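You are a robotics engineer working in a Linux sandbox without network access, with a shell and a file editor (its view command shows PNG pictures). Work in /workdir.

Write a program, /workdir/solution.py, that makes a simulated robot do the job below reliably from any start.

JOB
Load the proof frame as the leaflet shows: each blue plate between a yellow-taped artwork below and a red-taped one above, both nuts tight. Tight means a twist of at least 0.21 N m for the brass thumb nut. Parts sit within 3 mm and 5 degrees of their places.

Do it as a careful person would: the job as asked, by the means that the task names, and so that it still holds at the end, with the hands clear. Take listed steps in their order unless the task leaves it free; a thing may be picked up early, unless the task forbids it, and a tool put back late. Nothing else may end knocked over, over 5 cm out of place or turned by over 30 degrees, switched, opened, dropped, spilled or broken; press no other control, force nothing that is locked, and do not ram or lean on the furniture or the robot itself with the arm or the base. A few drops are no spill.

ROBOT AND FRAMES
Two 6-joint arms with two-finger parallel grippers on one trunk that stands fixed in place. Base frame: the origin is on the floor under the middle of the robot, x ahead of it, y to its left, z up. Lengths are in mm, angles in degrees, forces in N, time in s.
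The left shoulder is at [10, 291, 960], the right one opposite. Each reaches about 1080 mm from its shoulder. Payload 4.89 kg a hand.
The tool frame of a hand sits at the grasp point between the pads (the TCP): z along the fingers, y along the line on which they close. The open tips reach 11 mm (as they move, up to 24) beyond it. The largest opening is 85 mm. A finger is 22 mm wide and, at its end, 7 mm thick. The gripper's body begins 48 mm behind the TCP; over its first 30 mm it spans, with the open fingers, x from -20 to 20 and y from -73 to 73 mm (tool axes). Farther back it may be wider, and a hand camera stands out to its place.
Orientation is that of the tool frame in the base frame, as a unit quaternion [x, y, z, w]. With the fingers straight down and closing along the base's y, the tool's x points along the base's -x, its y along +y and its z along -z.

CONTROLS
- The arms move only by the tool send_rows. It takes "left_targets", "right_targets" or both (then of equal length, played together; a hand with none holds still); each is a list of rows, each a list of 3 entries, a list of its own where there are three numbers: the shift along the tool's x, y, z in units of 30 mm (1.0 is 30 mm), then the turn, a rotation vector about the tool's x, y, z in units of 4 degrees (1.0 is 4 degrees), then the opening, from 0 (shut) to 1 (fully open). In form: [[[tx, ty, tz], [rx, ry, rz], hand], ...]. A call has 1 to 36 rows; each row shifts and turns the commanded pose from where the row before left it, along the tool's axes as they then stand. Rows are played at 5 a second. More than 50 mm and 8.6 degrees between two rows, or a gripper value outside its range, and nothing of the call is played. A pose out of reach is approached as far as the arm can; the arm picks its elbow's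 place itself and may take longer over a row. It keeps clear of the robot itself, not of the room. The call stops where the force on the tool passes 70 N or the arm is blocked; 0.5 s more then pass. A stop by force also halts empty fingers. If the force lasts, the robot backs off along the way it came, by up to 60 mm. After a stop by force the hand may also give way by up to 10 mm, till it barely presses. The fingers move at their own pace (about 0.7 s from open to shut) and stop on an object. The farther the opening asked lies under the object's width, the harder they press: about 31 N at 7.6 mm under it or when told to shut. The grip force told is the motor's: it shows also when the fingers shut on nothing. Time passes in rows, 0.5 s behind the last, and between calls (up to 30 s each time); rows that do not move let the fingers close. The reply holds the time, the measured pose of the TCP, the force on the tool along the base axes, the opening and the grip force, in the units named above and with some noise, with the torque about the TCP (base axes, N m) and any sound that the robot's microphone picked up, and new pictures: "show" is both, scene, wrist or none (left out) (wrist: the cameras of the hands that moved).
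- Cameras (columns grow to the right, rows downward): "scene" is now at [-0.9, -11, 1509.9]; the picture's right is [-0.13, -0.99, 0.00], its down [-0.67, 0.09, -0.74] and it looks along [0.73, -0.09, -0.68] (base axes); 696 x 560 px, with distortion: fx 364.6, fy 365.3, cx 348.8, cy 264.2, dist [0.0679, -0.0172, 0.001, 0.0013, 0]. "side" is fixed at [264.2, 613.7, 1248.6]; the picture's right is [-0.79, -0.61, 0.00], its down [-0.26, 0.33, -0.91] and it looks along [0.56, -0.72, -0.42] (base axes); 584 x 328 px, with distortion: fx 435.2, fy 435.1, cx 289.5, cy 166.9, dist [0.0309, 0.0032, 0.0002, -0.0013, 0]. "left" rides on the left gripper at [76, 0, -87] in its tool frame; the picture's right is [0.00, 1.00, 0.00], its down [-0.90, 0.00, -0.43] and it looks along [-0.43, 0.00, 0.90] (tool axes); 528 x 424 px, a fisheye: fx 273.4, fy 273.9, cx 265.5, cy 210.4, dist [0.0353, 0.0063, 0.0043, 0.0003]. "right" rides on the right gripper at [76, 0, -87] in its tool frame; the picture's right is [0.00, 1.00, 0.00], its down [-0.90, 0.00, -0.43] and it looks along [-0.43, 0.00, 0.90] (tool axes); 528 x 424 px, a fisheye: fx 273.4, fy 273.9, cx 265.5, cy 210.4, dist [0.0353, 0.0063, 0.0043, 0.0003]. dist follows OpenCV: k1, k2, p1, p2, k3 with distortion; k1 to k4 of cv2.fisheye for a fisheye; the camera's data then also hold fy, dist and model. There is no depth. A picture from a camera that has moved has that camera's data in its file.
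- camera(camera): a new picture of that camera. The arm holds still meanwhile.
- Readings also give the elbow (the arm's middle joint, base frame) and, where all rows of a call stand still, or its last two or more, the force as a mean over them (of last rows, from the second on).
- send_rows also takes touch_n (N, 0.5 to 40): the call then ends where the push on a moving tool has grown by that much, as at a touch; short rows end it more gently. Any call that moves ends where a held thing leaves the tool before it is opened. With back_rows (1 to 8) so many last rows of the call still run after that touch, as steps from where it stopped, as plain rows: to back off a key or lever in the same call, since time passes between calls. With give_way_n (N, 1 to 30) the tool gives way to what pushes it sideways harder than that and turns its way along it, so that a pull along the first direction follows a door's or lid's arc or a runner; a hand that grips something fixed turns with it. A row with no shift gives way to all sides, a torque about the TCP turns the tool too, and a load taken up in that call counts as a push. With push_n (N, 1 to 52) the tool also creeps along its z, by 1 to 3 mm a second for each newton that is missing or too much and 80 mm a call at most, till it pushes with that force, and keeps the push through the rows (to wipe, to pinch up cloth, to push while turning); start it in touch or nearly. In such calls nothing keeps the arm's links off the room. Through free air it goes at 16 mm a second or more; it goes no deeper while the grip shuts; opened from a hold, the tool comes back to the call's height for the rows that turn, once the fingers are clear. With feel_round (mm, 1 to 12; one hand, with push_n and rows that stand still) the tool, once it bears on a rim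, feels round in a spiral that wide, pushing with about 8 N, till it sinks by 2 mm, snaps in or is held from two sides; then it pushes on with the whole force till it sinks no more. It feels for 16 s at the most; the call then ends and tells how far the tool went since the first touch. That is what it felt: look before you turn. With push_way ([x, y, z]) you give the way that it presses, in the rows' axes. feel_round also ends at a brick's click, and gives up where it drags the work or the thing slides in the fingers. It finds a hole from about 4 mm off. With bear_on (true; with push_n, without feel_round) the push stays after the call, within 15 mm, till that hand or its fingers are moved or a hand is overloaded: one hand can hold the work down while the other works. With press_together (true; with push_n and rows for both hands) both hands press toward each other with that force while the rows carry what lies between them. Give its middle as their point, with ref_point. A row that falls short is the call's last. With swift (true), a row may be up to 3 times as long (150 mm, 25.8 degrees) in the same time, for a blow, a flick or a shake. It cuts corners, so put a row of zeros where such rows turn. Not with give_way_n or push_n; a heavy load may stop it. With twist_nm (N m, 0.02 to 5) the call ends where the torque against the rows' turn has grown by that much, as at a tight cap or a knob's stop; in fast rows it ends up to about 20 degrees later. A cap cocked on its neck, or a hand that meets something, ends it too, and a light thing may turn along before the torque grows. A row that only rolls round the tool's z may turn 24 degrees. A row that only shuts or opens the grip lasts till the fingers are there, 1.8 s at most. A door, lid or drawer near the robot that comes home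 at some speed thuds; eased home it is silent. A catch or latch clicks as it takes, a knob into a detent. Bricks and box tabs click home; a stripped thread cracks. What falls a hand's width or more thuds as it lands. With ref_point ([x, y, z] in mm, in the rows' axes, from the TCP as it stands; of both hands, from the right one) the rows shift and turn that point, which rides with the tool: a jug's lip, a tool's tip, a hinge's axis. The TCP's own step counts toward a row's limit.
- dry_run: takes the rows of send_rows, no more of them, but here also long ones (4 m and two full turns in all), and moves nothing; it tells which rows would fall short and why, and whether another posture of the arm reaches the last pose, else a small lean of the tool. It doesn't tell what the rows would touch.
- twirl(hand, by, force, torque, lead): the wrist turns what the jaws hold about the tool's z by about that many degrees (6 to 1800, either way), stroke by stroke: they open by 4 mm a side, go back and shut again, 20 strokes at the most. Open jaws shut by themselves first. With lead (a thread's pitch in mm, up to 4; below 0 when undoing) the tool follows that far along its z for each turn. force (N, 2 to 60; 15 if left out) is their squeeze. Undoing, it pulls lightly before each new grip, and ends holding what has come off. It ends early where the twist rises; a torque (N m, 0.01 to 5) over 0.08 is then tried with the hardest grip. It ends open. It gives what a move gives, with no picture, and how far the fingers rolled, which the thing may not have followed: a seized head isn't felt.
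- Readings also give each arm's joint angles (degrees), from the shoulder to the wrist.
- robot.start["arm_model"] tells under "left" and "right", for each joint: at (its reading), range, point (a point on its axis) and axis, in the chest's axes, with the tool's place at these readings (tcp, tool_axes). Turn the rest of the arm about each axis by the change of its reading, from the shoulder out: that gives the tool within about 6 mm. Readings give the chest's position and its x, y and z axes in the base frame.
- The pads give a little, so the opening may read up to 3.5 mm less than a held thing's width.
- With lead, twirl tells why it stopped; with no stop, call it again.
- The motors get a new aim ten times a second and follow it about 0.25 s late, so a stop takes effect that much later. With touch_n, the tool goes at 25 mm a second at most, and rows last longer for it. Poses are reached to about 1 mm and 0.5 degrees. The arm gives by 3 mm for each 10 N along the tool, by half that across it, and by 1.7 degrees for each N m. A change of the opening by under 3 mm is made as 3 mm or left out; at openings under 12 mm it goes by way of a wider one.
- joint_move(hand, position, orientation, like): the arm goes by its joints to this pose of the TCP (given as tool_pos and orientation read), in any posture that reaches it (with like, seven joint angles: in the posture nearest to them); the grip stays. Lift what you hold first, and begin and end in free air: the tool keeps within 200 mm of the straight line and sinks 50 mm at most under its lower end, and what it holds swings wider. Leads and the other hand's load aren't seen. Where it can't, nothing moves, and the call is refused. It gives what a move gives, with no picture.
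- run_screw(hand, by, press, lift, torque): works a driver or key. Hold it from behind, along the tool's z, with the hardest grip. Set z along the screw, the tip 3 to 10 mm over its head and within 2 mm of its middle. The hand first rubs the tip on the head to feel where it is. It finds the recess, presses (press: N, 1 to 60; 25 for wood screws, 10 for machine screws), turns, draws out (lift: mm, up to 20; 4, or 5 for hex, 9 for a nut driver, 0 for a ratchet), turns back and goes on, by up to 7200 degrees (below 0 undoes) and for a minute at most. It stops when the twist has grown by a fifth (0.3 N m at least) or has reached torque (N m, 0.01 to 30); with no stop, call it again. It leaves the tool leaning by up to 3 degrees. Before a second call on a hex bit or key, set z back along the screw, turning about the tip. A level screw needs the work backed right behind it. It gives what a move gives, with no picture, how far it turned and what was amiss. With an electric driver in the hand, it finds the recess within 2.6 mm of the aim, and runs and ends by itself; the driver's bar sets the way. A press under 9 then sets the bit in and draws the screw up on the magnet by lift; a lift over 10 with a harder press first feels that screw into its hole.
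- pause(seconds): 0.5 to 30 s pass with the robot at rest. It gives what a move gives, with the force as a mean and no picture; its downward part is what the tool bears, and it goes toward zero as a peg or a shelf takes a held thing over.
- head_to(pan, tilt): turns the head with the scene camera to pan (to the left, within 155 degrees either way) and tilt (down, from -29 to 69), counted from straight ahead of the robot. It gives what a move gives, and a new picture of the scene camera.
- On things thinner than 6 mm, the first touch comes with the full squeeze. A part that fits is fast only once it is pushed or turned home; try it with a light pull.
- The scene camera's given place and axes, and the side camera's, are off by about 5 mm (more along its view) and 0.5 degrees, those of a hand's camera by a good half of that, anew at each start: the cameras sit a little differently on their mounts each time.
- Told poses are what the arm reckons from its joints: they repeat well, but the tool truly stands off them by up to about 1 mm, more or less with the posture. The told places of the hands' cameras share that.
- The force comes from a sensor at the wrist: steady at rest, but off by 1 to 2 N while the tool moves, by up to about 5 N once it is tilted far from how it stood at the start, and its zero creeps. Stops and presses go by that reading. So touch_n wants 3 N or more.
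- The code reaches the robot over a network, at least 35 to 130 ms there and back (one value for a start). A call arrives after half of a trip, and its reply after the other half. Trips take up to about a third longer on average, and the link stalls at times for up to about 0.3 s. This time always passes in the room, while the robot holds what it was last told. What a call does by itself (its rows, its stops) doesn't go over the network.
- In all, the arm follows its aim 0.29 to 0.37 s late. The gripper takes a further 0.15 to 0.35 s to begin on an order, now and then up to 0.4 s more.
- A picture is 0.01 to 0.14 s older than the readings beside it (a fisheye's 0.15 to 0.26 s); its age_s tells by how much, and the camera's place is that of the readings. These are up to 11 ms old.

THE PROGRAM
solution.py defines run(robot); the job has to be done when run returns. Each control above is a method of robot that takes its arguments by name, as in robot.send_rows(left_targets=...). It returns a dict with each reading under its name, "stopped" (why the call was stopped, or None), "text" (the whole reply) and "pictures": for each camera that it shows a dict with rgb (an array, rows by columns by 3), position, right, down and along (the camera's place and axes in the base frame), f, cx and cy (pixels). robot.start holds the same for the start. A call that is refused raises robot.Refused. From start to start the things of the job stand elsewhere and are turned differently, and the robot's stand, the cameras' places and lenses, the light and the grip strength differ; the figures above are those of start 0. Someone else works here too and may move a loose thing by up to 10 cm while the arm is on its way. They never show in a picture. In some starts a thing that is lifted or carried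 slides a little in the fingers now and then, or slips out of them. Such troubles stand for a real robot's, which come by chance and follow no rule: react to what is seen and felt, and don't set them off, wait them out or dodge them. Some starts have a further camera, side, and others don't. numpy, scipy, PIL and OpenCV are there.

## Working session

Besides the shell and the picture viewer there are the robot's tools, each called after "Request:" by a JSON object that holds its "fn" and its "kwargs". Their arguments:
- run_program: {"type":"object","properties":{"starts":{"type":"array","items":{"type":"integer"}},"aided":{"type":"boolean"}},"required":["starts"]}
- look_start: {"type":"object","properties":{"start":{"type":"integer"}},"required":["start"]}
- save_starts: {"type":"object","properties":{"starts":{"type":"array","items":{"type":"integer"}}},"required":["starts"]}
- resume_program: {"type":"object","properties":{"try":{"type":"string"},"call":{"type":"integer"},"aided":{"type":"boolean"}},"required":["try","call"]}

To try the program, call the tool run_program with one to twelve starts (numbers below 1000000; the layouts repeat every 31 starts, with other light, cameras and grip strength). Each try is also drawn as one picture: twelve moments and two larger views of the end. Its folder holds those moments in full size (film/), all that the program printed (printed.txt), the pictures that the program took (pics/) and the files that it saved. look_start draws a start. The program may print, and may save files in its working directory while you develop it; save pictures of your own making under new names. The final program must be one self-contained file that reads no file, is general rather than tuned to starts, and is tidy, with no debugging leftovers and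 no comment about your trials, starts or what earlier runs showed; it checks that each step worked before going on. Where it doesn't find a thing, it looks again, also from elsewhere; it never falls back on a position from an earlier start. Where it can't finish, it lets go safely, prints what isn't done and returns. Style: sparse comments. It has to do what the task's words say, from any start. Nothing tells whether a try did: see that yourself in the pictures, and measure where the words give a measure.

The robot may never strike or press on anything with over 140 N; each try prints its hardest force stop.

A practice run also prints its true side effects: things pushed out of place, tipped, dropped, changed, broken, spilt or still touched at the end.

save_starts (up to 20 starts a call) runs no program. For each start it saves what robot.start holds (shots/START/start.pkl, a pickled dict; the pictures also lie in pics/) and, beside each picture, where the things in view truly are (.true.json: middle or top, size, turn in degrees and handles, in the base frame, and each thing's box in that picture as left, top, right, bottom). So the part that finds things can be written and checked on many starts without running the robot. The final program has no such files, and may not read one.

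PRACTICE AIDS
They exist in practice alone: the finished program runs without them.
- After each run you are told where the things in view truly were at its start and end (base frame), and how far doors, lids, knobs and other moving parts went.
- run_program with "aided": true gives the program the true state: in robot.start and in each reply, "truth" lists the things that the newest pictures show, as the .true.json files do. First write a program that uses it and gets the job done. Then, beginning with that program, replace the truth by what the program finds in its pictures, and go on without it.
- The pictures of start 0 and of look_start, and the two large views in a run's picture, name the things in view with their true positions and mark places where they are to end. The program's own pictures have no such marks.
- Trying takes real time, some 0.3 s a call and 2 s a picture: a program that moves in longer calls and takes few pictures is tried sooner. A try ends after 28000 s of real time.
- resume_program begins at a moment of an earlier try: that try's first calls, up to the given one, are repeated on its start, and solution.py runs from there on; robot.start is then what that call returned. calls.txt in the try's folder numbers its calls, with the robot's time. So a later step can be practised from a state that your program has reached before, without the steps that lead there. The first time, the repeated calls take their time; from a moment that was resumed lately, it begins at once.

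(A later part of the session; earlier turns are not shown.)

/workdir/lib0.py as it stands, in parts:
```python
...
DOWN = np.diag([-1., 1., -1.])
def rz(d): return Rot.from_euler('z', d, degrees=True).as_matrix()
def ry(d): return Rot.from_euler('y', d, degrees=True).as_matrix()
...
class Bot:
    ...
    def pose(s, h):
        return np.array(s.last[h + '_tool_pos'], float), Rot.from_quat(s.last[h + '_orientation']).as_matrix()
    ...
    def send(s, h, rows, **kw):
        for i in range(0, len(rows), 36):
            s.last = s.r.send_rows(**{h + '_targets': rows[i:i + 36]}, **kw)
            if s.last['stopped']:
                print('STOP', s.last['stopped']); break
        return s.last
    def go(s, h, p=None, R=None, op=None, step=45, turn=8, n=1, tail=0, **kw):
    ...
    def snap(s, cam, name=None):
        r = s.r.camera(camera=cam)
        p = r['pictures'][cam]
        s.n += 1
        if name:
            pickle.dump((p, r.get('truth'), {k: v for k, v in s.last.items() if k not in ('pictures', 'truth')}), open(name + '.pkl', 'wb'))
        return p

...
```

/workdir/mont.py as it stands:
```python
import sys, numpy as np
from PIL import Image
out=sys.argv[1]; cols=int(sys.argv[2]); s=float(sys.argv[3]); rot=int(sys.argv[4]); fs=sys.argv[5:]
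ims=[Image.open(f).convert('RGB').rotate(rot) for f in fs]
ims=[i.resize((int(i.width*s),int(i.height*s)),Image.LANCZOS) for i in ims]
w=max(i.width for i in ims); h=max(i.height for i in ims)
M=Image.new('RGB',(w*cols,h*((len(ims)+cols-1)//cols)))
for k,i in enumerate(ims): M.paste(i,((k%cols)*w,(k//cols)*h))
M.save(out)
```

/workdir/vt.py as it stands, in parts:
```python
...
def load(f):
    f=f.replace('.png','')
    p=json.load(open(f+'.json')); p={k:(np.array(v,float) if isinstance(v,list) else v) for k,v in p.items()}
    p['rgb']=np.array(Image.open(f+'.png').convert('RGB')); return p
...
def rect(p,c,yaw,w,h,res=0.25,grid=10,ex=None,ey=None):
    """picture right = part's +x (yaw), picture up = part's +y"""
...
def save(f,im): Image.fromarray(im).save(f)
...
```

```bash
cd /workdir; sed 's/; the commanded pose.*//' runs/005_start0/printed.txt | cut -c1-170 | head -85
```

```text
go left [700. 360. 830.] err [ 0.6  0.6 -0.9] [-0.2 -0.  -0.1] F [0.5, 0.1, -1.0] M [-0.01, 0.05, 0.0] op 68.3 0.1 t 3.2
STEP [0, 0, 0] [700.5 360.2 829.6] [ 0.08 -0.08 -0.16] 4.2
STEP [0.2, 0, 0] [700.5 360.2 829.5] [ 0.08 -0.08 -0.16] 5.1
STEP [0.2, 0, 0] [700.5 360.2 829.5] [ 0.08 -0.08 -0.16] 6.0
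STEP [0.2, 0, 0] [700.5 360.2 829.5] [ 0.08 -0.08 -0.16] 6.9
STEP [0.2, 0, 0] [700.5 360.2 829.5] [ 0.08 -0.08 -0.16] 7.9
STEP [-0.2, 0, 0] [700.5 360.2 829.5] [ 0.08 -0.08 -0.16] 8.8
STEP [-0.2, 0, 0] [700.5 360.2 829.5] [ 0.08 -0.08 -0.16] 9.7
STEP [-0.2, 0, 0] [700.5 360.2 829.5] [ 0.08 -0.08 -0.16] 10.6
STEP [-0.2, 0, 0] [700.5 360.2 829.5] [ 0.08 -0.08 -0.16] 11.8
STEP [0, 0.3, 0] [700.5 360.2 829.5] [ 0.08 -0.08 -0.16] 12.7
STEP [0, 0.3, 0] [700.5 360.2 829.5] [ 0.08 -0.08 -0.16] 13.6
STEP [0, -0.3, 0] [700.5 360.2 829.5] [ 0.08 -0.08 -0.16] 14.6
STEP [0, -0.3, 0] [700.5 360.2 829.5] [ 0.08 -0.08 -0.16] 15.5
STEP [0, 0, 0.3] [700.5 360.2 829.5] [ 0.08 -0.08 -0.16] 16.4
STEP [0, 0, 0.3] [700.4 360.1 828.7] [ 0.08 -0.08 -0.16] 17.3
STEP [0, 0, -0.3] [700.2 360.3 829.5] [ 0.08 -0.08 -0.16] 18.2
STEP [0, 0, -0.3] [700.2 360.2 829.5] [ 0.08 -0.08 -0.16] 19.2
STEP [20, 0, 0] [700.4 379.8 829.6] [ 0.   -0.16 -0.16] 20.1
STEP [-20, 0, 0] [700.2 359.9 829.6] [ 0.08 -0.08 -0.16] 21.0
STEP [20, 0, 0] [699.9 379.9 829.7] [ 0.   -0.16 -0.16] 21.9
STEP [-20, 0, 0] [700.4 360.  829.6] [ 0.08 -0.08 -0.  ] 22.9
TURN [0, 0, 0.2] [700.2 360.2 829.5] [ 0.08 -0.08 -0.16] 23.8
TURN [0, 0, 0.2] [700.2 360.2 829.4] [ 0.08 -0.08 -0.65] 24.7
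TURN [0, 0, -0.2] [700.2 360.1 829.4] [ 0.08 -0.08 -0.16] 25.6
TURN [0, 0, -0.2] [700.2 360.1 829.4] [ 0.08 -0.08 -0.16] 26.6
TURN [0.2, 0, 0] [700.2 360.1 829.4] [ 0.08 -0.08 -0.16] 27.5
TURN [0.2, 0, 0] [700.3 360.1 829.4] [ 0.08  0.41 -0.16] 28.4
TURN [-0.2, 0, 0] [700.3 360.1 829.4] [ 0.08  0.41 -0.16] 29.3
TURN [-0.2, 0, 0] [700.2 360.1 829.6] [ 0.   -0.16 -0.16] 30.3
go left [696. 195. 830.] err [ 0.  -0.6  0. ] [-0.1  0.1  0.2] F [0.9, 0.6, -0.4] M [-0.08, 0.15, 0.0] op 68.3 0.0 t 32.0
go left [696. 195. 773.] err [0.  0.6 0.2] [-0.1  0.1  0.2] F [0.5, 0.4, 0.4] M [-0.04, 0.09, 0.02] op 68.3 0.0 t 33.7
go left [696.  195.6 773.2] err [0.  0.  0.1] [0. 0. 0.] F [0.6, 0.5, 0.1] M [-0.05, 0.1, 0.01] op 55.9 16.9 t 36.0
go left [696. 195. 800.] err [ 0.2  0.5 -0.5] [-0.1  0.1 -0.3] F [0.2, -0.2, -1.0] M [0.04, 0.02, 0.0] op 55.9 16.7 t 37.4
go left [700. 370. 800.] err [-0.1 -0.5  0.9] [ 0.3  0.  -0.2] F [0.8, 0.1, -0.2] M [-0.01, 0.1, 0.0] op 55.9 17.0 t 38.9
go left [700. 370. 761.] err [ 0.5 -0.4  0.3] [-0.2  0.1  0.4] F [0.6, 0.7, -0.5] M [-0.09, 0.1, -0.01] op 55.9 17.4 t 40.4
go left [700.5 369.6 761.3] err [-0.2 -0.1  0. ] [0. 0. 0.] F [0.4, 0.7, -0.3] M [-0.1, 0.07, -0.01] op 62.4 0.1 t 42.5
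go left [700. 370. 790.] err [-0.3  0.2  0. ] [ 0.3  0.  -0.1] F [0.4, 0.9, 0.0] M [-0.12, 0.06, -0.01] op 62.4 0.1 t 43.8
[([700.0, 374.0, 741.0], -90.0, 0, [740.0, 743.0]), ([908.0, -485.0, 755.0], -89.0, 0, [754.0, 757.0])]
go left [700.  370.  765.8] err [ 0.1 -0.4 -0.5] [-0.3 -0.3 -0.2] F [1.3, 0.8, 0.3] M [-0.1, 0.19, 0.01] op 62.4 0.1 t 45.6
STOP stopped in row 11 (left hand): the force on the tool changed by as much as was asked
go left [700.  370.  754.8] err [ 0.3 -0.1  3.5] [ 0.3  0.2 -0.2] F [-0.3, 1.0, 0.8] M [-0.14, -0.02, 0.0] op 62.4 0.0 t 48.3
go left [700.  370.  759.3] err [ 0.1  0.1 -0.1] [-0.2  0.2 -0.2] F [0.9, 0.8, -0.4] M [-0.1, 0.13, -0.01] op 62.4 0.0 t 49.3
go left [700.1 370.1 759.2] err [-0.2  0.   0.7] [ 0.  -0.2  0.5] F [1.2, 0.9, 2.6] M [-0.03, 0.07, -0.01] op 55.9 16.8 t 51.2
go left [700.  370.  774.8] err [-0.5 -0.1 -0.8] [ 0.3  0.  -0.2] F [0.3, 0.6, -0.2] M [-0.08, 0.04, -0.01] op 55.9 16.9 t 53.1
PINCH yellow 0 0 [([700.0, 374.0, 756.0], -90.0, 1, [754.0, 758.0]), ([908.0, -485.0, 755.0], -89.0, 0, [754.0, 757.0])] 55.9
go left [700.  370.  760.8] err [0.  0.1 0.4] [-0.2 -0.4 -0.2] F [1.3, 0.5, 0.2] M [-0.08, 0.19, 0.01] op 55.9 17.0 t 55.1
go left [700.  370.1 761.2] err [0. 0. 0.] [-0.1  0.1 -0. ] F [0.9, 0.7, 0.5] M [-0.1, 0.15, 0.01] op 62.4 0.1 t 57.3
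go left [700.  370.  765.8] err [ 0.  -0.1  0.2] [-0.2  0.2  0.3] F [0.8, 0.1, 0.0] M [0.0, 0.11, -0.01] op 62.4 0.1 t 58.6
STOP stopped in row 11 (left hand): the force on the tool changed by as much as was asked
go left [700.  370.  754.8] err [0.5 0.2 3.5] [ 0.2  0.1 -0.2] F [0.2, 1.0, 0.2] M [-0.14, 0.05, 0.01] op 62.4 0.1 t 61.4
go left [700.  370.  758.3] err [0.6 0.2 0. ] [ 0.2  0.1 -0.2] F [0.5, 0.9, 0.7] M [-0.13, 0.06, 0.01] op 62.4 0.1 t 62.4
go left [700.6 370.2 758.3] err [-0.8 -0.1  1.8] [-0.1 -0.1 -0. ] F [-0.2, 1.0, 5.3] M [-0.18, 0.13, 0.02] op 55.9 17.0 t 64.7
go left [700.  370.  774.8] err [-0.1  0.2 -2.4] [-0.2 -0.   0.2] F [0.6, 0.7, -0.7] M [-0.11, 0.1, -0.01] op 55.9 17.4 t 66.6
PINCH yellow -1 0 [([700.0, 374.0, 754.0], -90.0, 0, [752.0, 756.0]), ([908.0, -485.0, 755.0], -89.0, 0, [754.0, 757.0])] 55.9
go left [700.  370.  760.8] err [-0.1  0.   0.5] [-0.2 -0.   0.2] F [-0.3, -0.3, 0.0] M [0.05, -0.04, 0.01] op 55.9 16.7 t 68.4
go left [699.9 370.  761.3] err [ 0.   0.  -0.1] [0. 0. 0.] F [-0.3, 0.1, 0.3] M [-0.01, -0.03, 0.02] op 62.4 0.0 t 70.6
go left [700.  364.9 768. ] err [-0.6 -0.7 -0.4] [ 0.2  0.1 -0.2] F [0.8, 1.1, 0.1] M [-0.18, 0.09, 0.0] op 62.4 0.0 t 72.1
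STOP stopped in row 10 (left hand): the force on the tool changed by as much as was asked
go left [700.  364.9 757. ] err [ 0.4 -0.3  3.5] [ 0.   0.1 -0.2] F [0.4, 0.5, 0.9] M [-0.11, 0.04, 0.01] op 62.4 0.0 t 74.7
go left [700.  364.9 761.5] err [ 0.3  0.6 -0.1] [ 0.1 -0.4  0.4] F [0.5, 0.5, -0.1] M [-0.09, 0.05, 0.02] op 62.4 0.0 t 75.7
go left [700.3 365.5 761.4] err [-0.1 -0.3  0.8] [-0.1  0.1 -0.2] F [0.3, 1.6, 1.2] M [-0.19, -0.04, -0.02] op 55.9 17.1 t 77.8
go left [700.  364.9 777. ] err [ 0.2  0.5 -0.3] [-0.  -0.3 -0.2] F [0.7, 0.7, -1.5] M [-0.08, 0.08, 0.01] op 55.9 17.0 t 79.8
PINCH yellow 0 15 [([700.0, 374.0, 756.0], -90.0, 0, [754.0, 757.0]), ([908.0, -485.0, 755.0], -89.0, 0, [754.0, 757.0])] 55.9
go left [700.  364.9 763. ] err [ 0.4 -0.6 -0.2] [ 0.1  0.2 -0.1] F [0.6, 0.7, -0.1] M [-0.14, 0.06, 0.01] op 55.9 17.2 t 81.8
go left [700.4 364.3 762.8] err [0. 0. 0.] [0. 0. 0.] F [0.6, 0.5, 0.5] M [-0.12, 0.07, 0.02] op 62.1 0.2 t 83.9
go left [700.  370.  765.8] err [-0.3  0.1  0.3] [0.1 0.2 0.2] F [0.7, 0.6, 0.3] M [-0.08, 0.11, 0.0] op 62.1 0.1 t 85.5
STOP stopped in row 11 (left hand): the force on the tool changed by as much as was asked
go left [700.  370.  754.8] err [0.  0.2 3.5] [0.  0.  0.2] F [0.2, 0.0, 1.1] M [0.04, 0.05, 0.03] op 62.1 0.1 t 88.3
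go left [700.  370.  759.8] err [-0.6 -0.6  0.3] [0.  0.  0.2] F [0.9, 0.5, 0.2] M [-0.07, 0.13, 0.01] op 62.1 0.0 t 89.2
go left [699.4 369.4 760.1] err [0.  0.2 0.2] [ 0.   0.  -0.5] F [0.5, 0.0, 0.3] M [0.06, 0.07, 0.02] op 55.9 17.1 t 91.6
go left [700.  370.  774.8] err [ 0.3  0.4 -0.1] [0.  0.  0.2] F [1.1, 0.5, 0.0] M [-0.07, 0.16, -0.01] op 55.9 16.7 t 93.5
PINCH yellow 0.5 0 [([700.0, 374.0, 756.0], -90.0, 0, [754.0, 757.0]), ([908.0, -485.0, 755.0], -89.0, 0, [754.0, 757.0])] 55.9
go left [700.  370.  760.8] err [ 0.  -0.5 -0.4] [0.  0.  0.2] F [0.8, -0.1, 0.0] M [0.02, 0.11, 0.01] op 55.9 16.8 t 95.5
go left [700.  369.5 760.4] err [0. 0. 0.] [-0.2 -0.   0. ] F [0.6, 0.0, 0.5] M [0.0, 0.09, 0.01] op 62.4 0.1 t 97.6
go left [700. 370. 830.] err [-0.4  0.3 -0.2] [ 0.   0.  -0.2] F [0.8, 1.6, -1.1] M [-0.22, 0.13, 0.0] op 62.4 0.0 t 99.0
go left [812. 175. 830.] err [-0.1 -0.3  0.7] [0.  0.2 0.1] F [0.2, 0.9, -0.7] M [-0.15, 0.05, 0.0] op 68.3 0.0 t 101.1
go left [812. 175. 773.] err [ 0.1  0.4 -0.2] [-0.  -0.3  0.1] F [0.3, 0.8, 0.2] M [-0.13, 0.04, 0.0] op 68.3 0.0 t 102.8
go left [812.1 175.4 772.8] err [ 0.2 -0.2  1.5] [0.  0.2 0. ] F [0.5, 0.9, 2.8] M [-0.13, 0.14, 0.0] op 54.4 0.3 t 105.0
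go left [812. 175. 800.] err [ 0.4  0.4 -1.7] [-0.  -0.3  0.1] F [0.4, 1.0, 0.0] M [-0.16, 0.07, -0.01] op 54.4 0.0 t 106.3
go left [800. 370. 800.] err [0.7 0.  0. ] [ 0.1  0.2 -0.3] F [0.3, 0.0, -0.1] M [-0.01, 0.05, -0.01] op 54.4 0.1 t 108.2
go left [800. 370. 761.] err [ 0.   0.  -0.5] [-0.1 -0.1  0.2] F [1.0, 0.3, 0.7] M [-0.05, 0.14, 0.01] op 54.4 0.1 t 109.7
go left [800.  370.  760.5] err [-0.1  0.   0. ] [0. 0. 0.] F [1.0, 0.3, 0.4] M [-0.05, 0.13, 0.01] op 62.1 0.2 t 111.8
go left [800. 370. 790.] err [-0.1 -0.4  0.3] [-0.1 -0.1  0.2] F [0.1, 1.1, 0.2] M [-0.18, 0.03, -0.01] op 62.4 0.0 t 113.1
[([812.0, 167.0, 754.0], -94.0, 0, [754.0, 755.0]), ([723.0, -485.0, 754.0], -90.0, 0, [754.0, 755.0])]
```

```bash
cd /workdir; cat lib0.py > solution.py; cat >> solution.py <<'E'

def run(robot):
    b = Bot(robot)
    h='left'
    R=rz(-60)@DOWN
    b.go(h,[760,100,850],R,op=68)
    for ax in range(3):
        for d in [.15]*14+[-.15]*14:
            v=np.zeros(3); v[ax]=d
            r=b.send(h,[[list(R.T@v/30),[0,0,0],b.open[h]]])
            p,Rm=b.pose(h); print('STEP',ax,d,p,Rot.from_matrix(Rm@R.T).as_rotvec(degrees=True).round(2),r['left_joint angles'])
    for ax in (2,0):
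        for d in [.1]*10+[-.1]*10:
            v=np.zeros(3); v[ax]=d
            r=b.send(h,[[[0,0,0],list(R.T@v/4),b.open[h]]])
            p,Rm=b.pose(h); print('TURN',ax,d,p,Rot.from_matrix(Rm@R.T).as_rotvec(degrees=True).round(2),r['left_joint angles'])
    b.go(h,[600,350,1000],DOWN)
    h='right'
    b.go(h,[680,-185,830],DOWN,op=85)
    for (c,l) in (((700,-63),30),((680,-185),40),((658,-408),40)):
        RR=ry(-l)@DOWN
        b.go(h,[c[0]-10,c[1],820],RR)
        b.go(h,[c[0]+15,c[1],795 if c[0]==700 else 785],RR,tail=2); b.snap(h)
        b.go(h,[c[0]-10,c[1],820],RR)
    b.go(h,[700,-63,830],DOWN,op=30)
    b.go(h,[700,-63,788],DOWN,step=10,tail=2); b.snap(h)
    b.go(h,op=0,tail=5); b.snap(h)
    b.go(h,[700,-63,830],DOWN,step=5,tail=2); b.snap(h)
    b.go(h,[560,-63,1000],DOWN,tail=2); b.snap(h)
    RL=rz(-90)@ry(-60)@DOWN
    b.go('left',[560,0,975],RL,tail=2,op=85); b.snap('left')
    b.go('left',[600,350,1000],DOWN)
    b.go(h,[700,-63,830],DOWN)
    b.go(h,[700,-63,788],DOWN,step=2,touch_n=5)
    b.go(h,op=30,tail=4)
    b.go(h,[680,-185,830],DOWN,op=50)
    b.go(h,[680,-185,766],DOWN,step=10,tail=2); b.snap(h)
    b.go(h,op=0,tail=5); b.snap(h)
    b.go(h,[680,-185,830],DOWN,step=10,tail=2); b.snap(h)
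    b.go(h,[560,-63,1000],DOWN,tail=2); b.snap(h)
    b.go('left',[560,10,960],rz(-90)@ry(-75)@DOWN,tail=2,op=85); b.snap('left')
    b.go('left',[560,10,920],rz(-90)@ry(-110)@DOWN,tail=2,op=85); b.snap('left')
E
```

```text
(no output)
```

Request:
{"fn": "run_program", "kwargs": {"starts": [0], "aided": true}}

```text
start 0: the program ran to its end; ended at 181 s after 167 calls; force stops 0; side effects: proof nut0 is still touched; picture: runs/006_start0/film.png
truly, at the start (base frame, mm): proof frame base middle [812.0, -187.0, 771.0], turned -85.0 degrees; yellow-taped lower artwork middle [696.0, 200.0, 755.0], turned -92.0 degrees; red-taped upper artwork middle [925.0, 184.0, 755.0], turned -91.0 degrees; small blue test plate middle [812.0, 167.0, 754.0], turned -94.0 degrees; register pin middle [700.0, 27.0, 757.0], turned -90.0 degrees; register pin middle [700.0, -18.0, 757.0], turned -90.0 degrees; yellow-taped lower artwork middle [908.0, -485.0, 755.0], turned -89.0 degrees; red-taped upper artwork middle [821.0, -502.0, 755.0], turned -88.0 degrees; small blue test plate middle [723.0, -485.0, 754.0], turned -90.0 degrees; register pin middle [700.0, -63.0, 757.0], turned -90.0 degrees; register pin middle [700.0, -108.0, 757.0], turned -90.0 degrees; orange light meter middle [658.0, -408.0, 750.0], turned -165.0 degrees; clear pressure lid middle [940.0, -150.0, 758.0], turned -90.0 degrees; brass thumb nut middle [680.0, -185.0, 747.0], turned 160.0 degrees; brass thumb nut middle [686.0, -337.0, 747.0], turned -113.0 degrees
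truly, at the end (base frame, mm): proof frame base middle [812.0, -187.0, 771.0], turned -85.0 degrees; yellow-taped lower artwork middle [696.0, 200.0, 755.0], turned -92.0 degrees; red-taped upper artwork middle [925.0, 184.0, 755.0], turned -91.0 degrees; small blue test plate middle [812.0, 167.0, 754.0], turned -94.0 degrees; register pin middle [700.0, 27.0, 757.0], turned -90.0 degrees; register pin middle [700.0, -18.0, 757.0], turned -90.0 degrees; yellow-taped lower artwork middle [908.0, -485.0, 755.0], turned -89.0 degrees; red-taped upper artwork middle [821.0, -502.0, 755.0], turned -88.0 degrees; small blue test plate middle [723.0, -485.0, 754.0], turned -90.0 degrees; register pin middle [700.0, -62.0, 757.0], turned -85.0 degrees; register pin middle [700.0, -107.0, 757.0], turned -90.0 degrees; orange light meter middle [658.0, -408.0, 750.0], turned -165.0 degrees; clear pressure lid middle [940.0, -150.0, 758.0], turned -90.0 degrees; brass thumb nut middle [559.0, -64.0, 982.0], turned 160.0 degrees; brass thumb nut middle [686.0, -337.0, 747.0], turned -113.0 degrees
.0 t 130.0
go right [ 648. -408.  820.] err [ 0.1 -0.7  0.3] [0.1 0.1 0. ] F [2.0, -0.5, 1.1] M [0.02, 0.32, 0.0] op 85.2 0.0 t 131.7
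go right [ 673. -408.  785.] err [0.3 0.7 0.3] [-0.1 -0.2 -0. ] F [2.0, -1.0, 1.4] M [0.07, 0.32, 0.06] op 85.2 0.1 t 133.1
go right [ 648. -408.  820.] err [-0.2  0.   0. ] [0.  0.1 0. ] F [2.4, -0.9, 0.6] M [0.09, 0.32, 0.04] op 85.2 0.0 t 134.1
go right [700. -63. 830.] err [-0.9  0.1  0.1] [ 0.1 -0.3 -0.1] F [0.3, -0.4, 0.0] M [0.07, 0.03, 0.01] op 29.9 0.1 t 136.5
go right [700. -63. 788.] err [ 0.4 -0.1 -0.5] [-0.3  0.3  0.5] F [0.7, 0.0, 0.4] M [0.01, 0.1, 0.0] op 29.9 0.0 t 138.7
go right [700.4 -63.1 787.5] err [0.  0.  0.1] [0. 0. 0.] F [0.6, 0.1, 0.2] M [-0.01, 0.1, 0.01] op 8.0 30.6 t 141.3
go right [700. -63. 830.] err [0.  0.1 0.2] [ 0.1 -0.2 -0.1] F [0.1, -0.1, -0.6] M [0.01, 0.03, -0.01] op 8.0 31.1 t 144.3
go right [ 560.  -63. 1000.] err [-0.2 -0.5  0.2] [ 0.2  0.2 -0.1] F [0.0, 0.0, 0.5] M [0.01, 0.01, -0.02] op 8.0 31.0 t 146.5
go left [560.   0. 975.] err [ 0.3 -0.6 -0.5] [0.2 0.2 0.2] F [1.3, -0.6, -0.7] M [0.01, 0.17, -0.14] op 85.2 0.1 t 150.5
go left [ 600.  350. 1000.] err [0.9 0.3 0.2] [-0.3 -0.2 -0.1] F [0.5, 0.7, 0.9] M [-0.1, 0.08, 0.02] op 85.2 0.0 t 154.1
go right [700. -63. 830.] err [0.3 0.  0.3] [ 0.   0.  -0.1] F [0.2, 0.1, 0.0] M [-0.02, 0.02, 0.01] op 8.0 30.8 t 155.8
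go right [700. -63. 788.] err [ 0.5 -0.1  0.3] [ 0.   0.1 -0.1] F [-0.1, 0.2, 1.1] M [-0.02, -0.01, 0.01] op 8.0 31.4 t 160.9
go right [700.5 -63.1 788.3] err [0. 0. 0.] [ 0.  -0.   0.6] F [-0.3, 0.2, 0.9] M [-0.03, -0.04, 0.01] op 29.6 0.0 t 163.3
go right [ 680. -185.  830.] err [-1.2 -0.4  0.3] [-0.1 -0.2 -0.2] F [-0.2, 0.2, 0.1] M [-0.05, -0.01, 0.01] op 50.3 0.1 t 164.6
go right [ 680. -185.  766.] err [ 0.5  0.1 -0.1] [-0.2 -0.1 -0.1] F [0.2, 0.0, 0.7] M [0.01, 0.02, 0.02] op 50.3 0.1 t 167.1
go right [ 680.5 -184.9  765.9] err [0.1 0.  0.2] [ 0.5 -0.1  0. ] F [-0.1, 0.0, 0.9] M [0.04, 0.0, 0.01] op 28.4 30.6 t 169.5
go right [ 680. -185.  830.] err [-0.3  0.7 -0.8] [-0.2  0.2 -0.1] F [0.0, 0.1, -0.8] M [-0.02, 0.01, -0.01] op 28.4 30.7 t 172.2
go right [ 560.  -63. 1000.] err [-1.  -0.9  0.5] [ 0.2 -0.1  0.3] F [0.2, -0.2, -0.4] M [0.04, 0.02, 0.0] op 28.4 30.6 t 174.6
go left [560.  10. 960.] err [-0.1  0.6 -1. ] [ 0.1  0.  -0. ] F [0.5, -1.6, -1.4] M [-0.09, 0.12, -0.07] op 85.2 0.0 t 178.6
go left [560.  10. 920.] err [-0.4  0.  22.2] [20.3  0.1  0. ] F [1.0, -1.9, -2.1] M [-0.28, 0.09, -0.14] op 85.2 0.0 t 180.6
```

```bash
cd /workdir; grep -E "STEP|TURN" runs/006_start0/printed.txt | awk '{k=$0; sub(/^[A-Z]+ [0-9] [-0-9.]+ /,"",k); n++; if(k!=p) print n": "$0; p=k}' | cut -c1-150;  P=runs/006_start0/pics; ls $P/*.png | tail -13; python3 mont.py tmp/a.png 4 0.9 180 $(ls $P/*.png | tail -n +5)
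```

```text
1: STEP 0 0.15 [760.1  99.4 850.2] [-0.31 -0.08 -0.26] [14.5, 45.4, 0.0, 69.8, 115.3, 89.8, -45.7]
3: STEP 0 0.15 [760.9  99.3 850.1] [-0.31 -0.08 -0.26] [14.5, 45.5, 0.0, 69.5, 115.2, 89.8, -45.7]
4: STEP 0 0.15 [760.8  99.3 850. ] [-0.31 -0.08 -0.26] [14.5, 45.5, 0.0, 69.5, 115.2, 89.8, -45.7]
10: STEP 0 0.15 [761.9  98.9 850.4] [-0.31 -0.08 -0.26] [14.5, 45.6, 0.0, 69.3, 115.1, 89.8, -45.7]
11: STEP 0 0.15 [761.9  98.9 850.3] [-0.31 -0.08 -0.26] [14.5, 45.6, 0.0, 69.3, 115.1, 89.8, -45.7]
21: STEP 0 -0.15 [760.7  99.3 850.2] [-0.31 -0.08 -0.26] [14.5, 45.5, 0.0, 69.5, 115.2, 89.8, -45.7]
22: STEP 0 -0.15 [760.8  99.3 850.3] [-0.31 -0.08 -0.26] [14.5, 45.5, 0.0, 69.5, 115.2, 89.8, -45.7]
28: STEP 0 -0.15 [760.  100.3 850.1] [-0.31 -0.08 -0.26] [14.4, 45.3, 0.0, 69.9, 115.3, 89.8, -45.7]
29: STEP 1 0.15 [760.  100.2 850.2] [-0.31 -0.08 -0.26] [14.4, 45.3, 0.0, 69.8, 115.3, 89.8, -45.7]
37: STEP 1 0.15 [759.7 101.3 850. ] [-0.31 -0.08 -0.26] [14.4, 45.3, 0.0, 69.9, 115.4, 89.8, -45.8]
38: STEP 1 0.15 [759.7 101.2 850. ] [-0.31 -0.08 -0.26] [14.4, 45.3, 0.0, 69.9, 115.4, 89.8, -45.8]
50: STEP 1 -0.15 [760.1 100.8 850.2] [-0.31 -0.08 -0.26] [14.4, 45.3, 0.0, 69.9, 115.3, 89.8, -45.8]
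51: STEP 1 -0.15 [760.  100.4 850.1] [-0.31 -0.08 -0.26] [14.4, 45.3, 0.0, 69.9, 115.3, 89.8, -45.7]
61: STEP 2 0.15 [759.7 100.4 851.4] [-0.31 -0.08 -0.26] [14.4, 45.3, 0.0, 69.8, 115.2, 89.8, -45.7]
83: STEP 2 -0.15 [759.9 100.3 850.1] [-0.31 -0.08 -0.26] [14.4, 45.3, 0.0, 69.9, 115.3, 89.8, -45.7]
86: TURN 2 0.1 [759.9 100.3 850.1] [-0.31 -0.08  0.25] [14.4, 45.3, 0.0, 69.9, 115.3, 89.8, -45.2]
91: TURN 2 0.1 [759.9 100.3 850. ] [-0.31 -0.08  0.77] [14.4, 45.3, 0.0, 69.9, 115.3, 89.8, -44.7]
100: TURN 2 -0.1 [759.9 100.3 850. ] [-0.31 -0.08  0.25] [14.4, 45.3, 0.0, 69.9, 115.3, 89.8, -45.3]
101: TURN 2 -0.1 [759.9 100.3 850. ] [-0.31 -0.08  0.25] [14.4, 45.3, 0.0, 69.9, 115.3, 89.8, -45.2]
102: TURN 2 -0.1 [759.8 100.3 850. ] [-0.31 -0.08  0.25] [14.4, 45.3, 0.0, 69.9, 115.3, 89.8, -45.2]
103: TURN 2 -0.1 [759.9 100.3 850. ] [-0.31 -0.08  0.25] [14.4, 45.3, 0.0, 69.9, 115.3, 89.8, -45.2]
105: TURN 0 0.1 [759.8 100.1 850. ] [ 0.2  -0.11 -0.16] [14.6, 45.4, 0.0, 69.7, 115.2, 90.3, -45.6]
106: TURN 0 0.1 [759.8 100.2 850. ] [ 0.2  -0.11 -0.16] [14.6, 45.4, 0.0, 69.7, 115.2, 90.3, -45.6]
110: TURN 0 0.1 [759.9 100.2 850.1] [ 0.65 -0.24 -0.16] [14.8, 45.5, 0.0, 69.5, 115.0, 90.8, -45.4]
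111: TURN 0 0.1 [759.8 100.1 850. ] [ 0.65 -0.24 -0.16] [14.8, 45.5, 0.0, 69.5, 115.0, 90.8, -45.4]
120: TURN 0 -0.1 [759.8 100.1 850. ] [ 0.2  -0.11 -0.16] [14.6, 45.4, 0.0, 69.7, 115.2, 90.2, -45.6]
121: TURN 0 -0.1 [759.8 100.2 850. ] [ 0.2  -0.11 -0.16] [14.6, 45.4, 0.0, 69.7, 115.2, 90.3, -45.6]
runs/006_start0/pics/156_right.png
runs/006_start0/pics/161_right.png
runs/006_start0/pics/165_right.png
runs/006_start0/pics/168_right.png
runs/006_start0/pics/170_right.png
runs/006_start0/pics/173_right.png
runs/006_start0/pics/175_left.png
runs/006_start0/pics/184_right.png
runs/006_start0/pics/186_right.png
runs/006_start0/pics/188_right.png
runs/006_start0/pics/191_right.png
runs/006_start0/pics/193_left.png
runs/006_start0/pics/195_left.png
```

View /workdir/tmp/a.png

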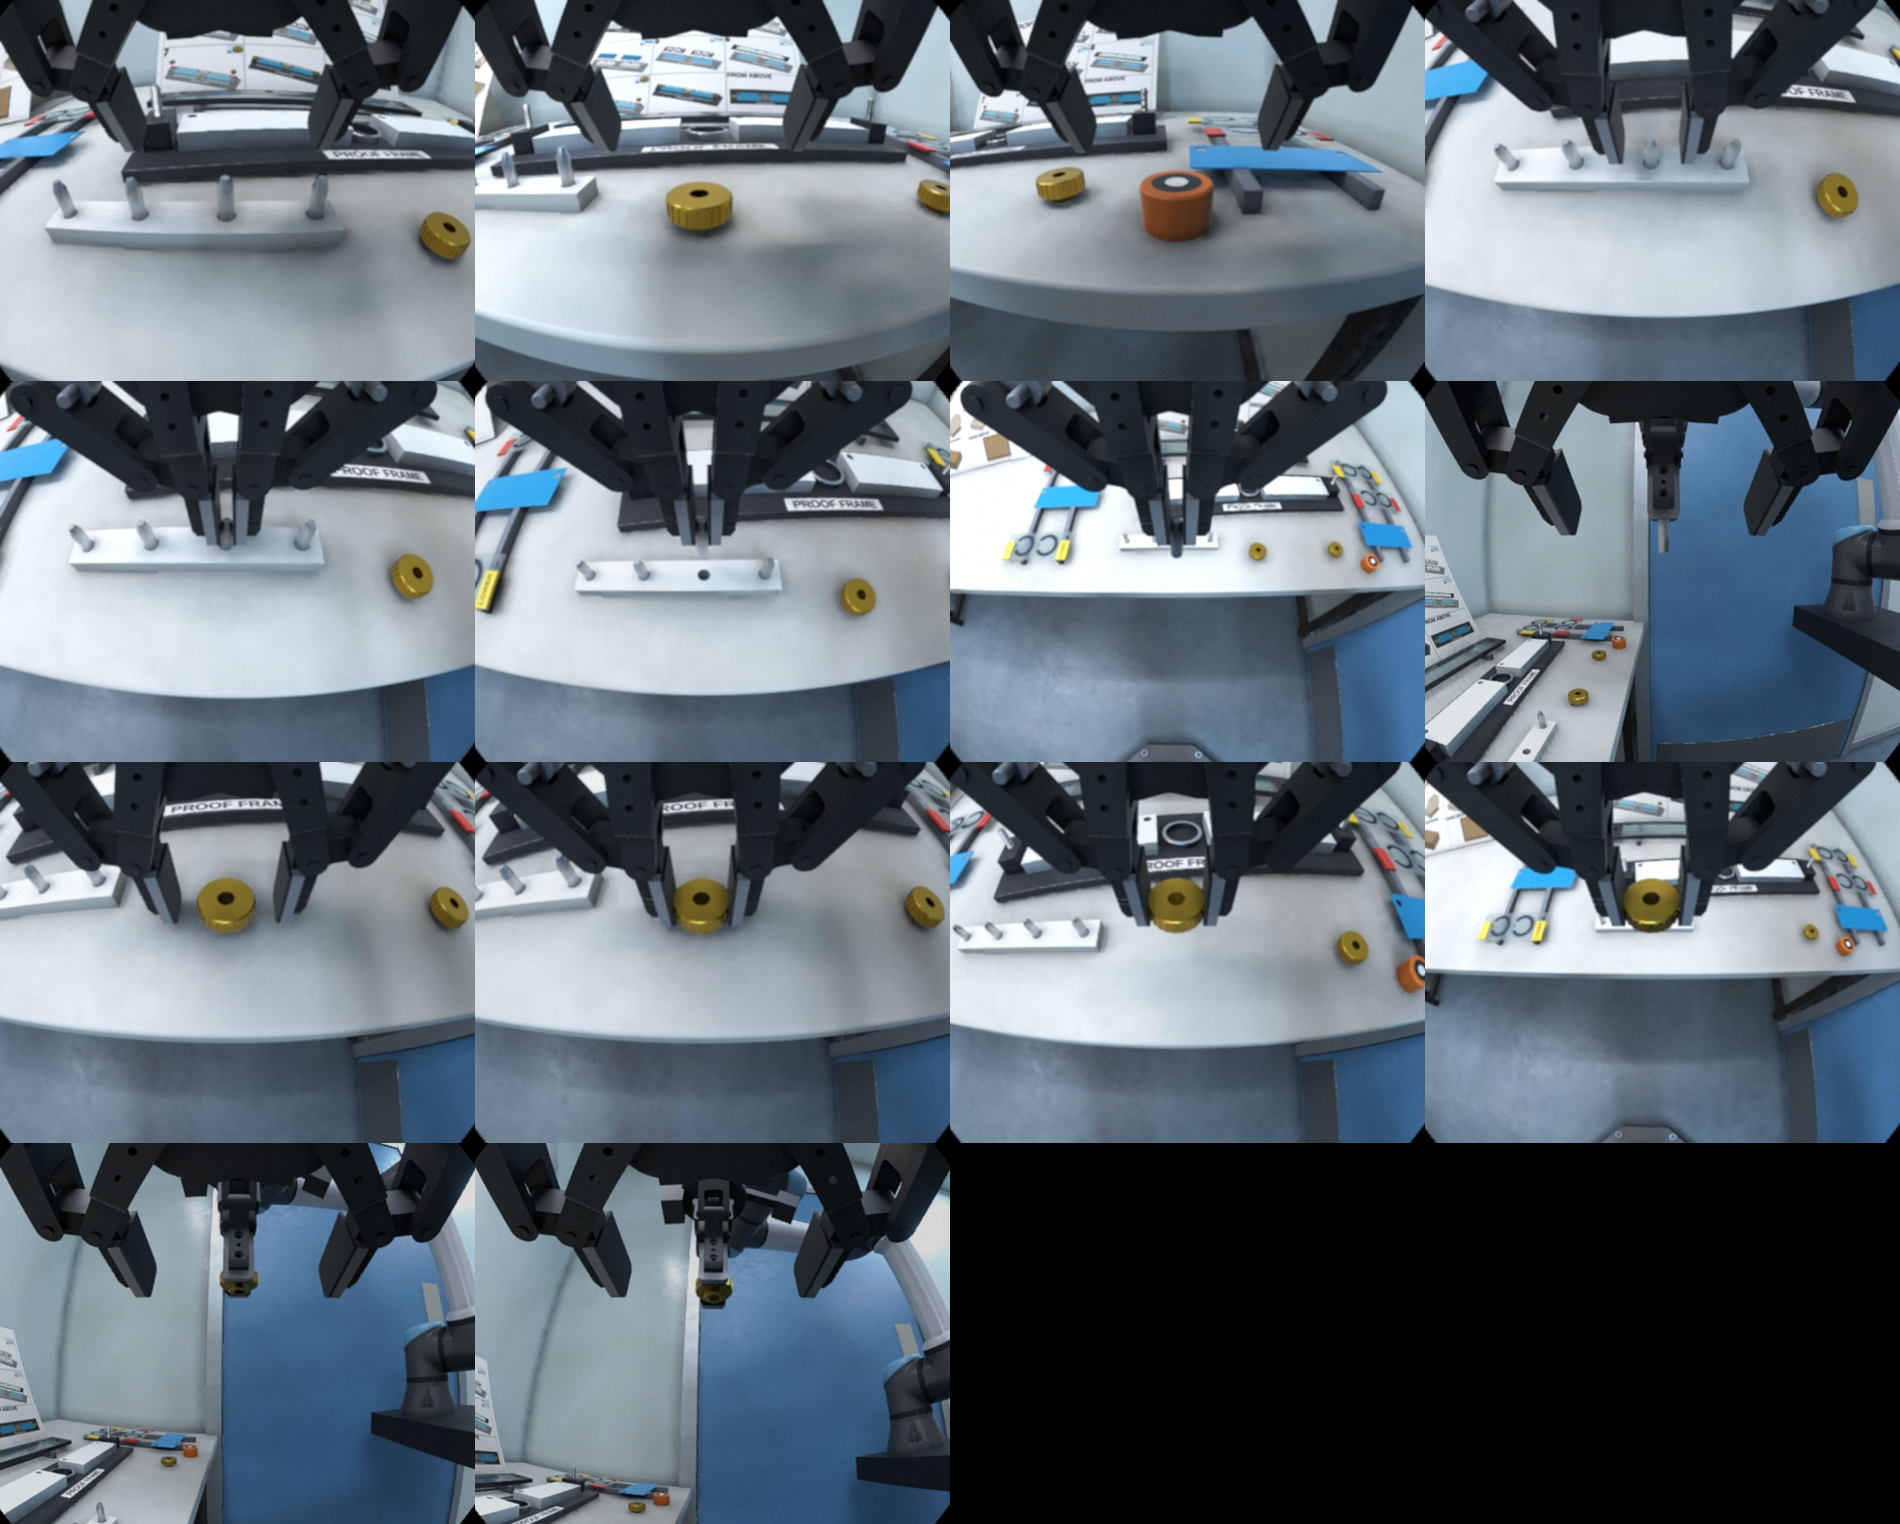

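```bash
cd /workdir; python3 - <<'E'
from vt import *
import glob
P='runs/006_start0/pics/'
fs=sorted(glob.glob(P+'*.png'))[4:]
print(fs)
ps=[load(f) for f in fs]
Y=np.array([0,-1.,0]);Z=np.array([0,0,1.]);X=np.array([1.,0,0])
a=rect(ps[0],[700,-60,760],0,70,50,.1,5,Y,Z)
b=rect(ps[1],[680,-182,750],0,70,50,.1,5,Y,Z)
c=rect(ps[2],[658,-405,750],0,70,50,.1,5,Y,Z)
d=rect(ps[7],[560,-63,970],0,70,50,.1,5,X,Z)
e=rect(ps[12],[560,-63,980],0,70,50,.1,5,X,Z)
f=rect(ps[5],[700,-60,805],0,70,50,.1,5,Y,Z)
save('tmp/a.png',np.vstack([np.hstack([a,b]),np.hstack([c,d]),np.hstack([e,f])]))
E
```

```text
['runs/006_start0/pics/152_right.png', 'runs/006_start0/pics/156_right.png', 'runs/006_start0/pics/161_right.png', 'runs/006_start0/pics/165_right.png', 'runs/006_start0/pics/168_right.png', 'runs/006_start0/pics/170_right.png', 'runs/006_start0/pics/173_right.png', 'runs/006_start0/pics/175_left.png', 'runs/006_start0/pics/184_right.png', 'runs/006_start0/pics/186_right.png', 'runs/006_start0/pics/188_right.png', 'runs/006_start0/pics/191_right.png', 'runs/006_start0/pics/193_left.png', 'runs/006_start0/pics/195_left.png']
```

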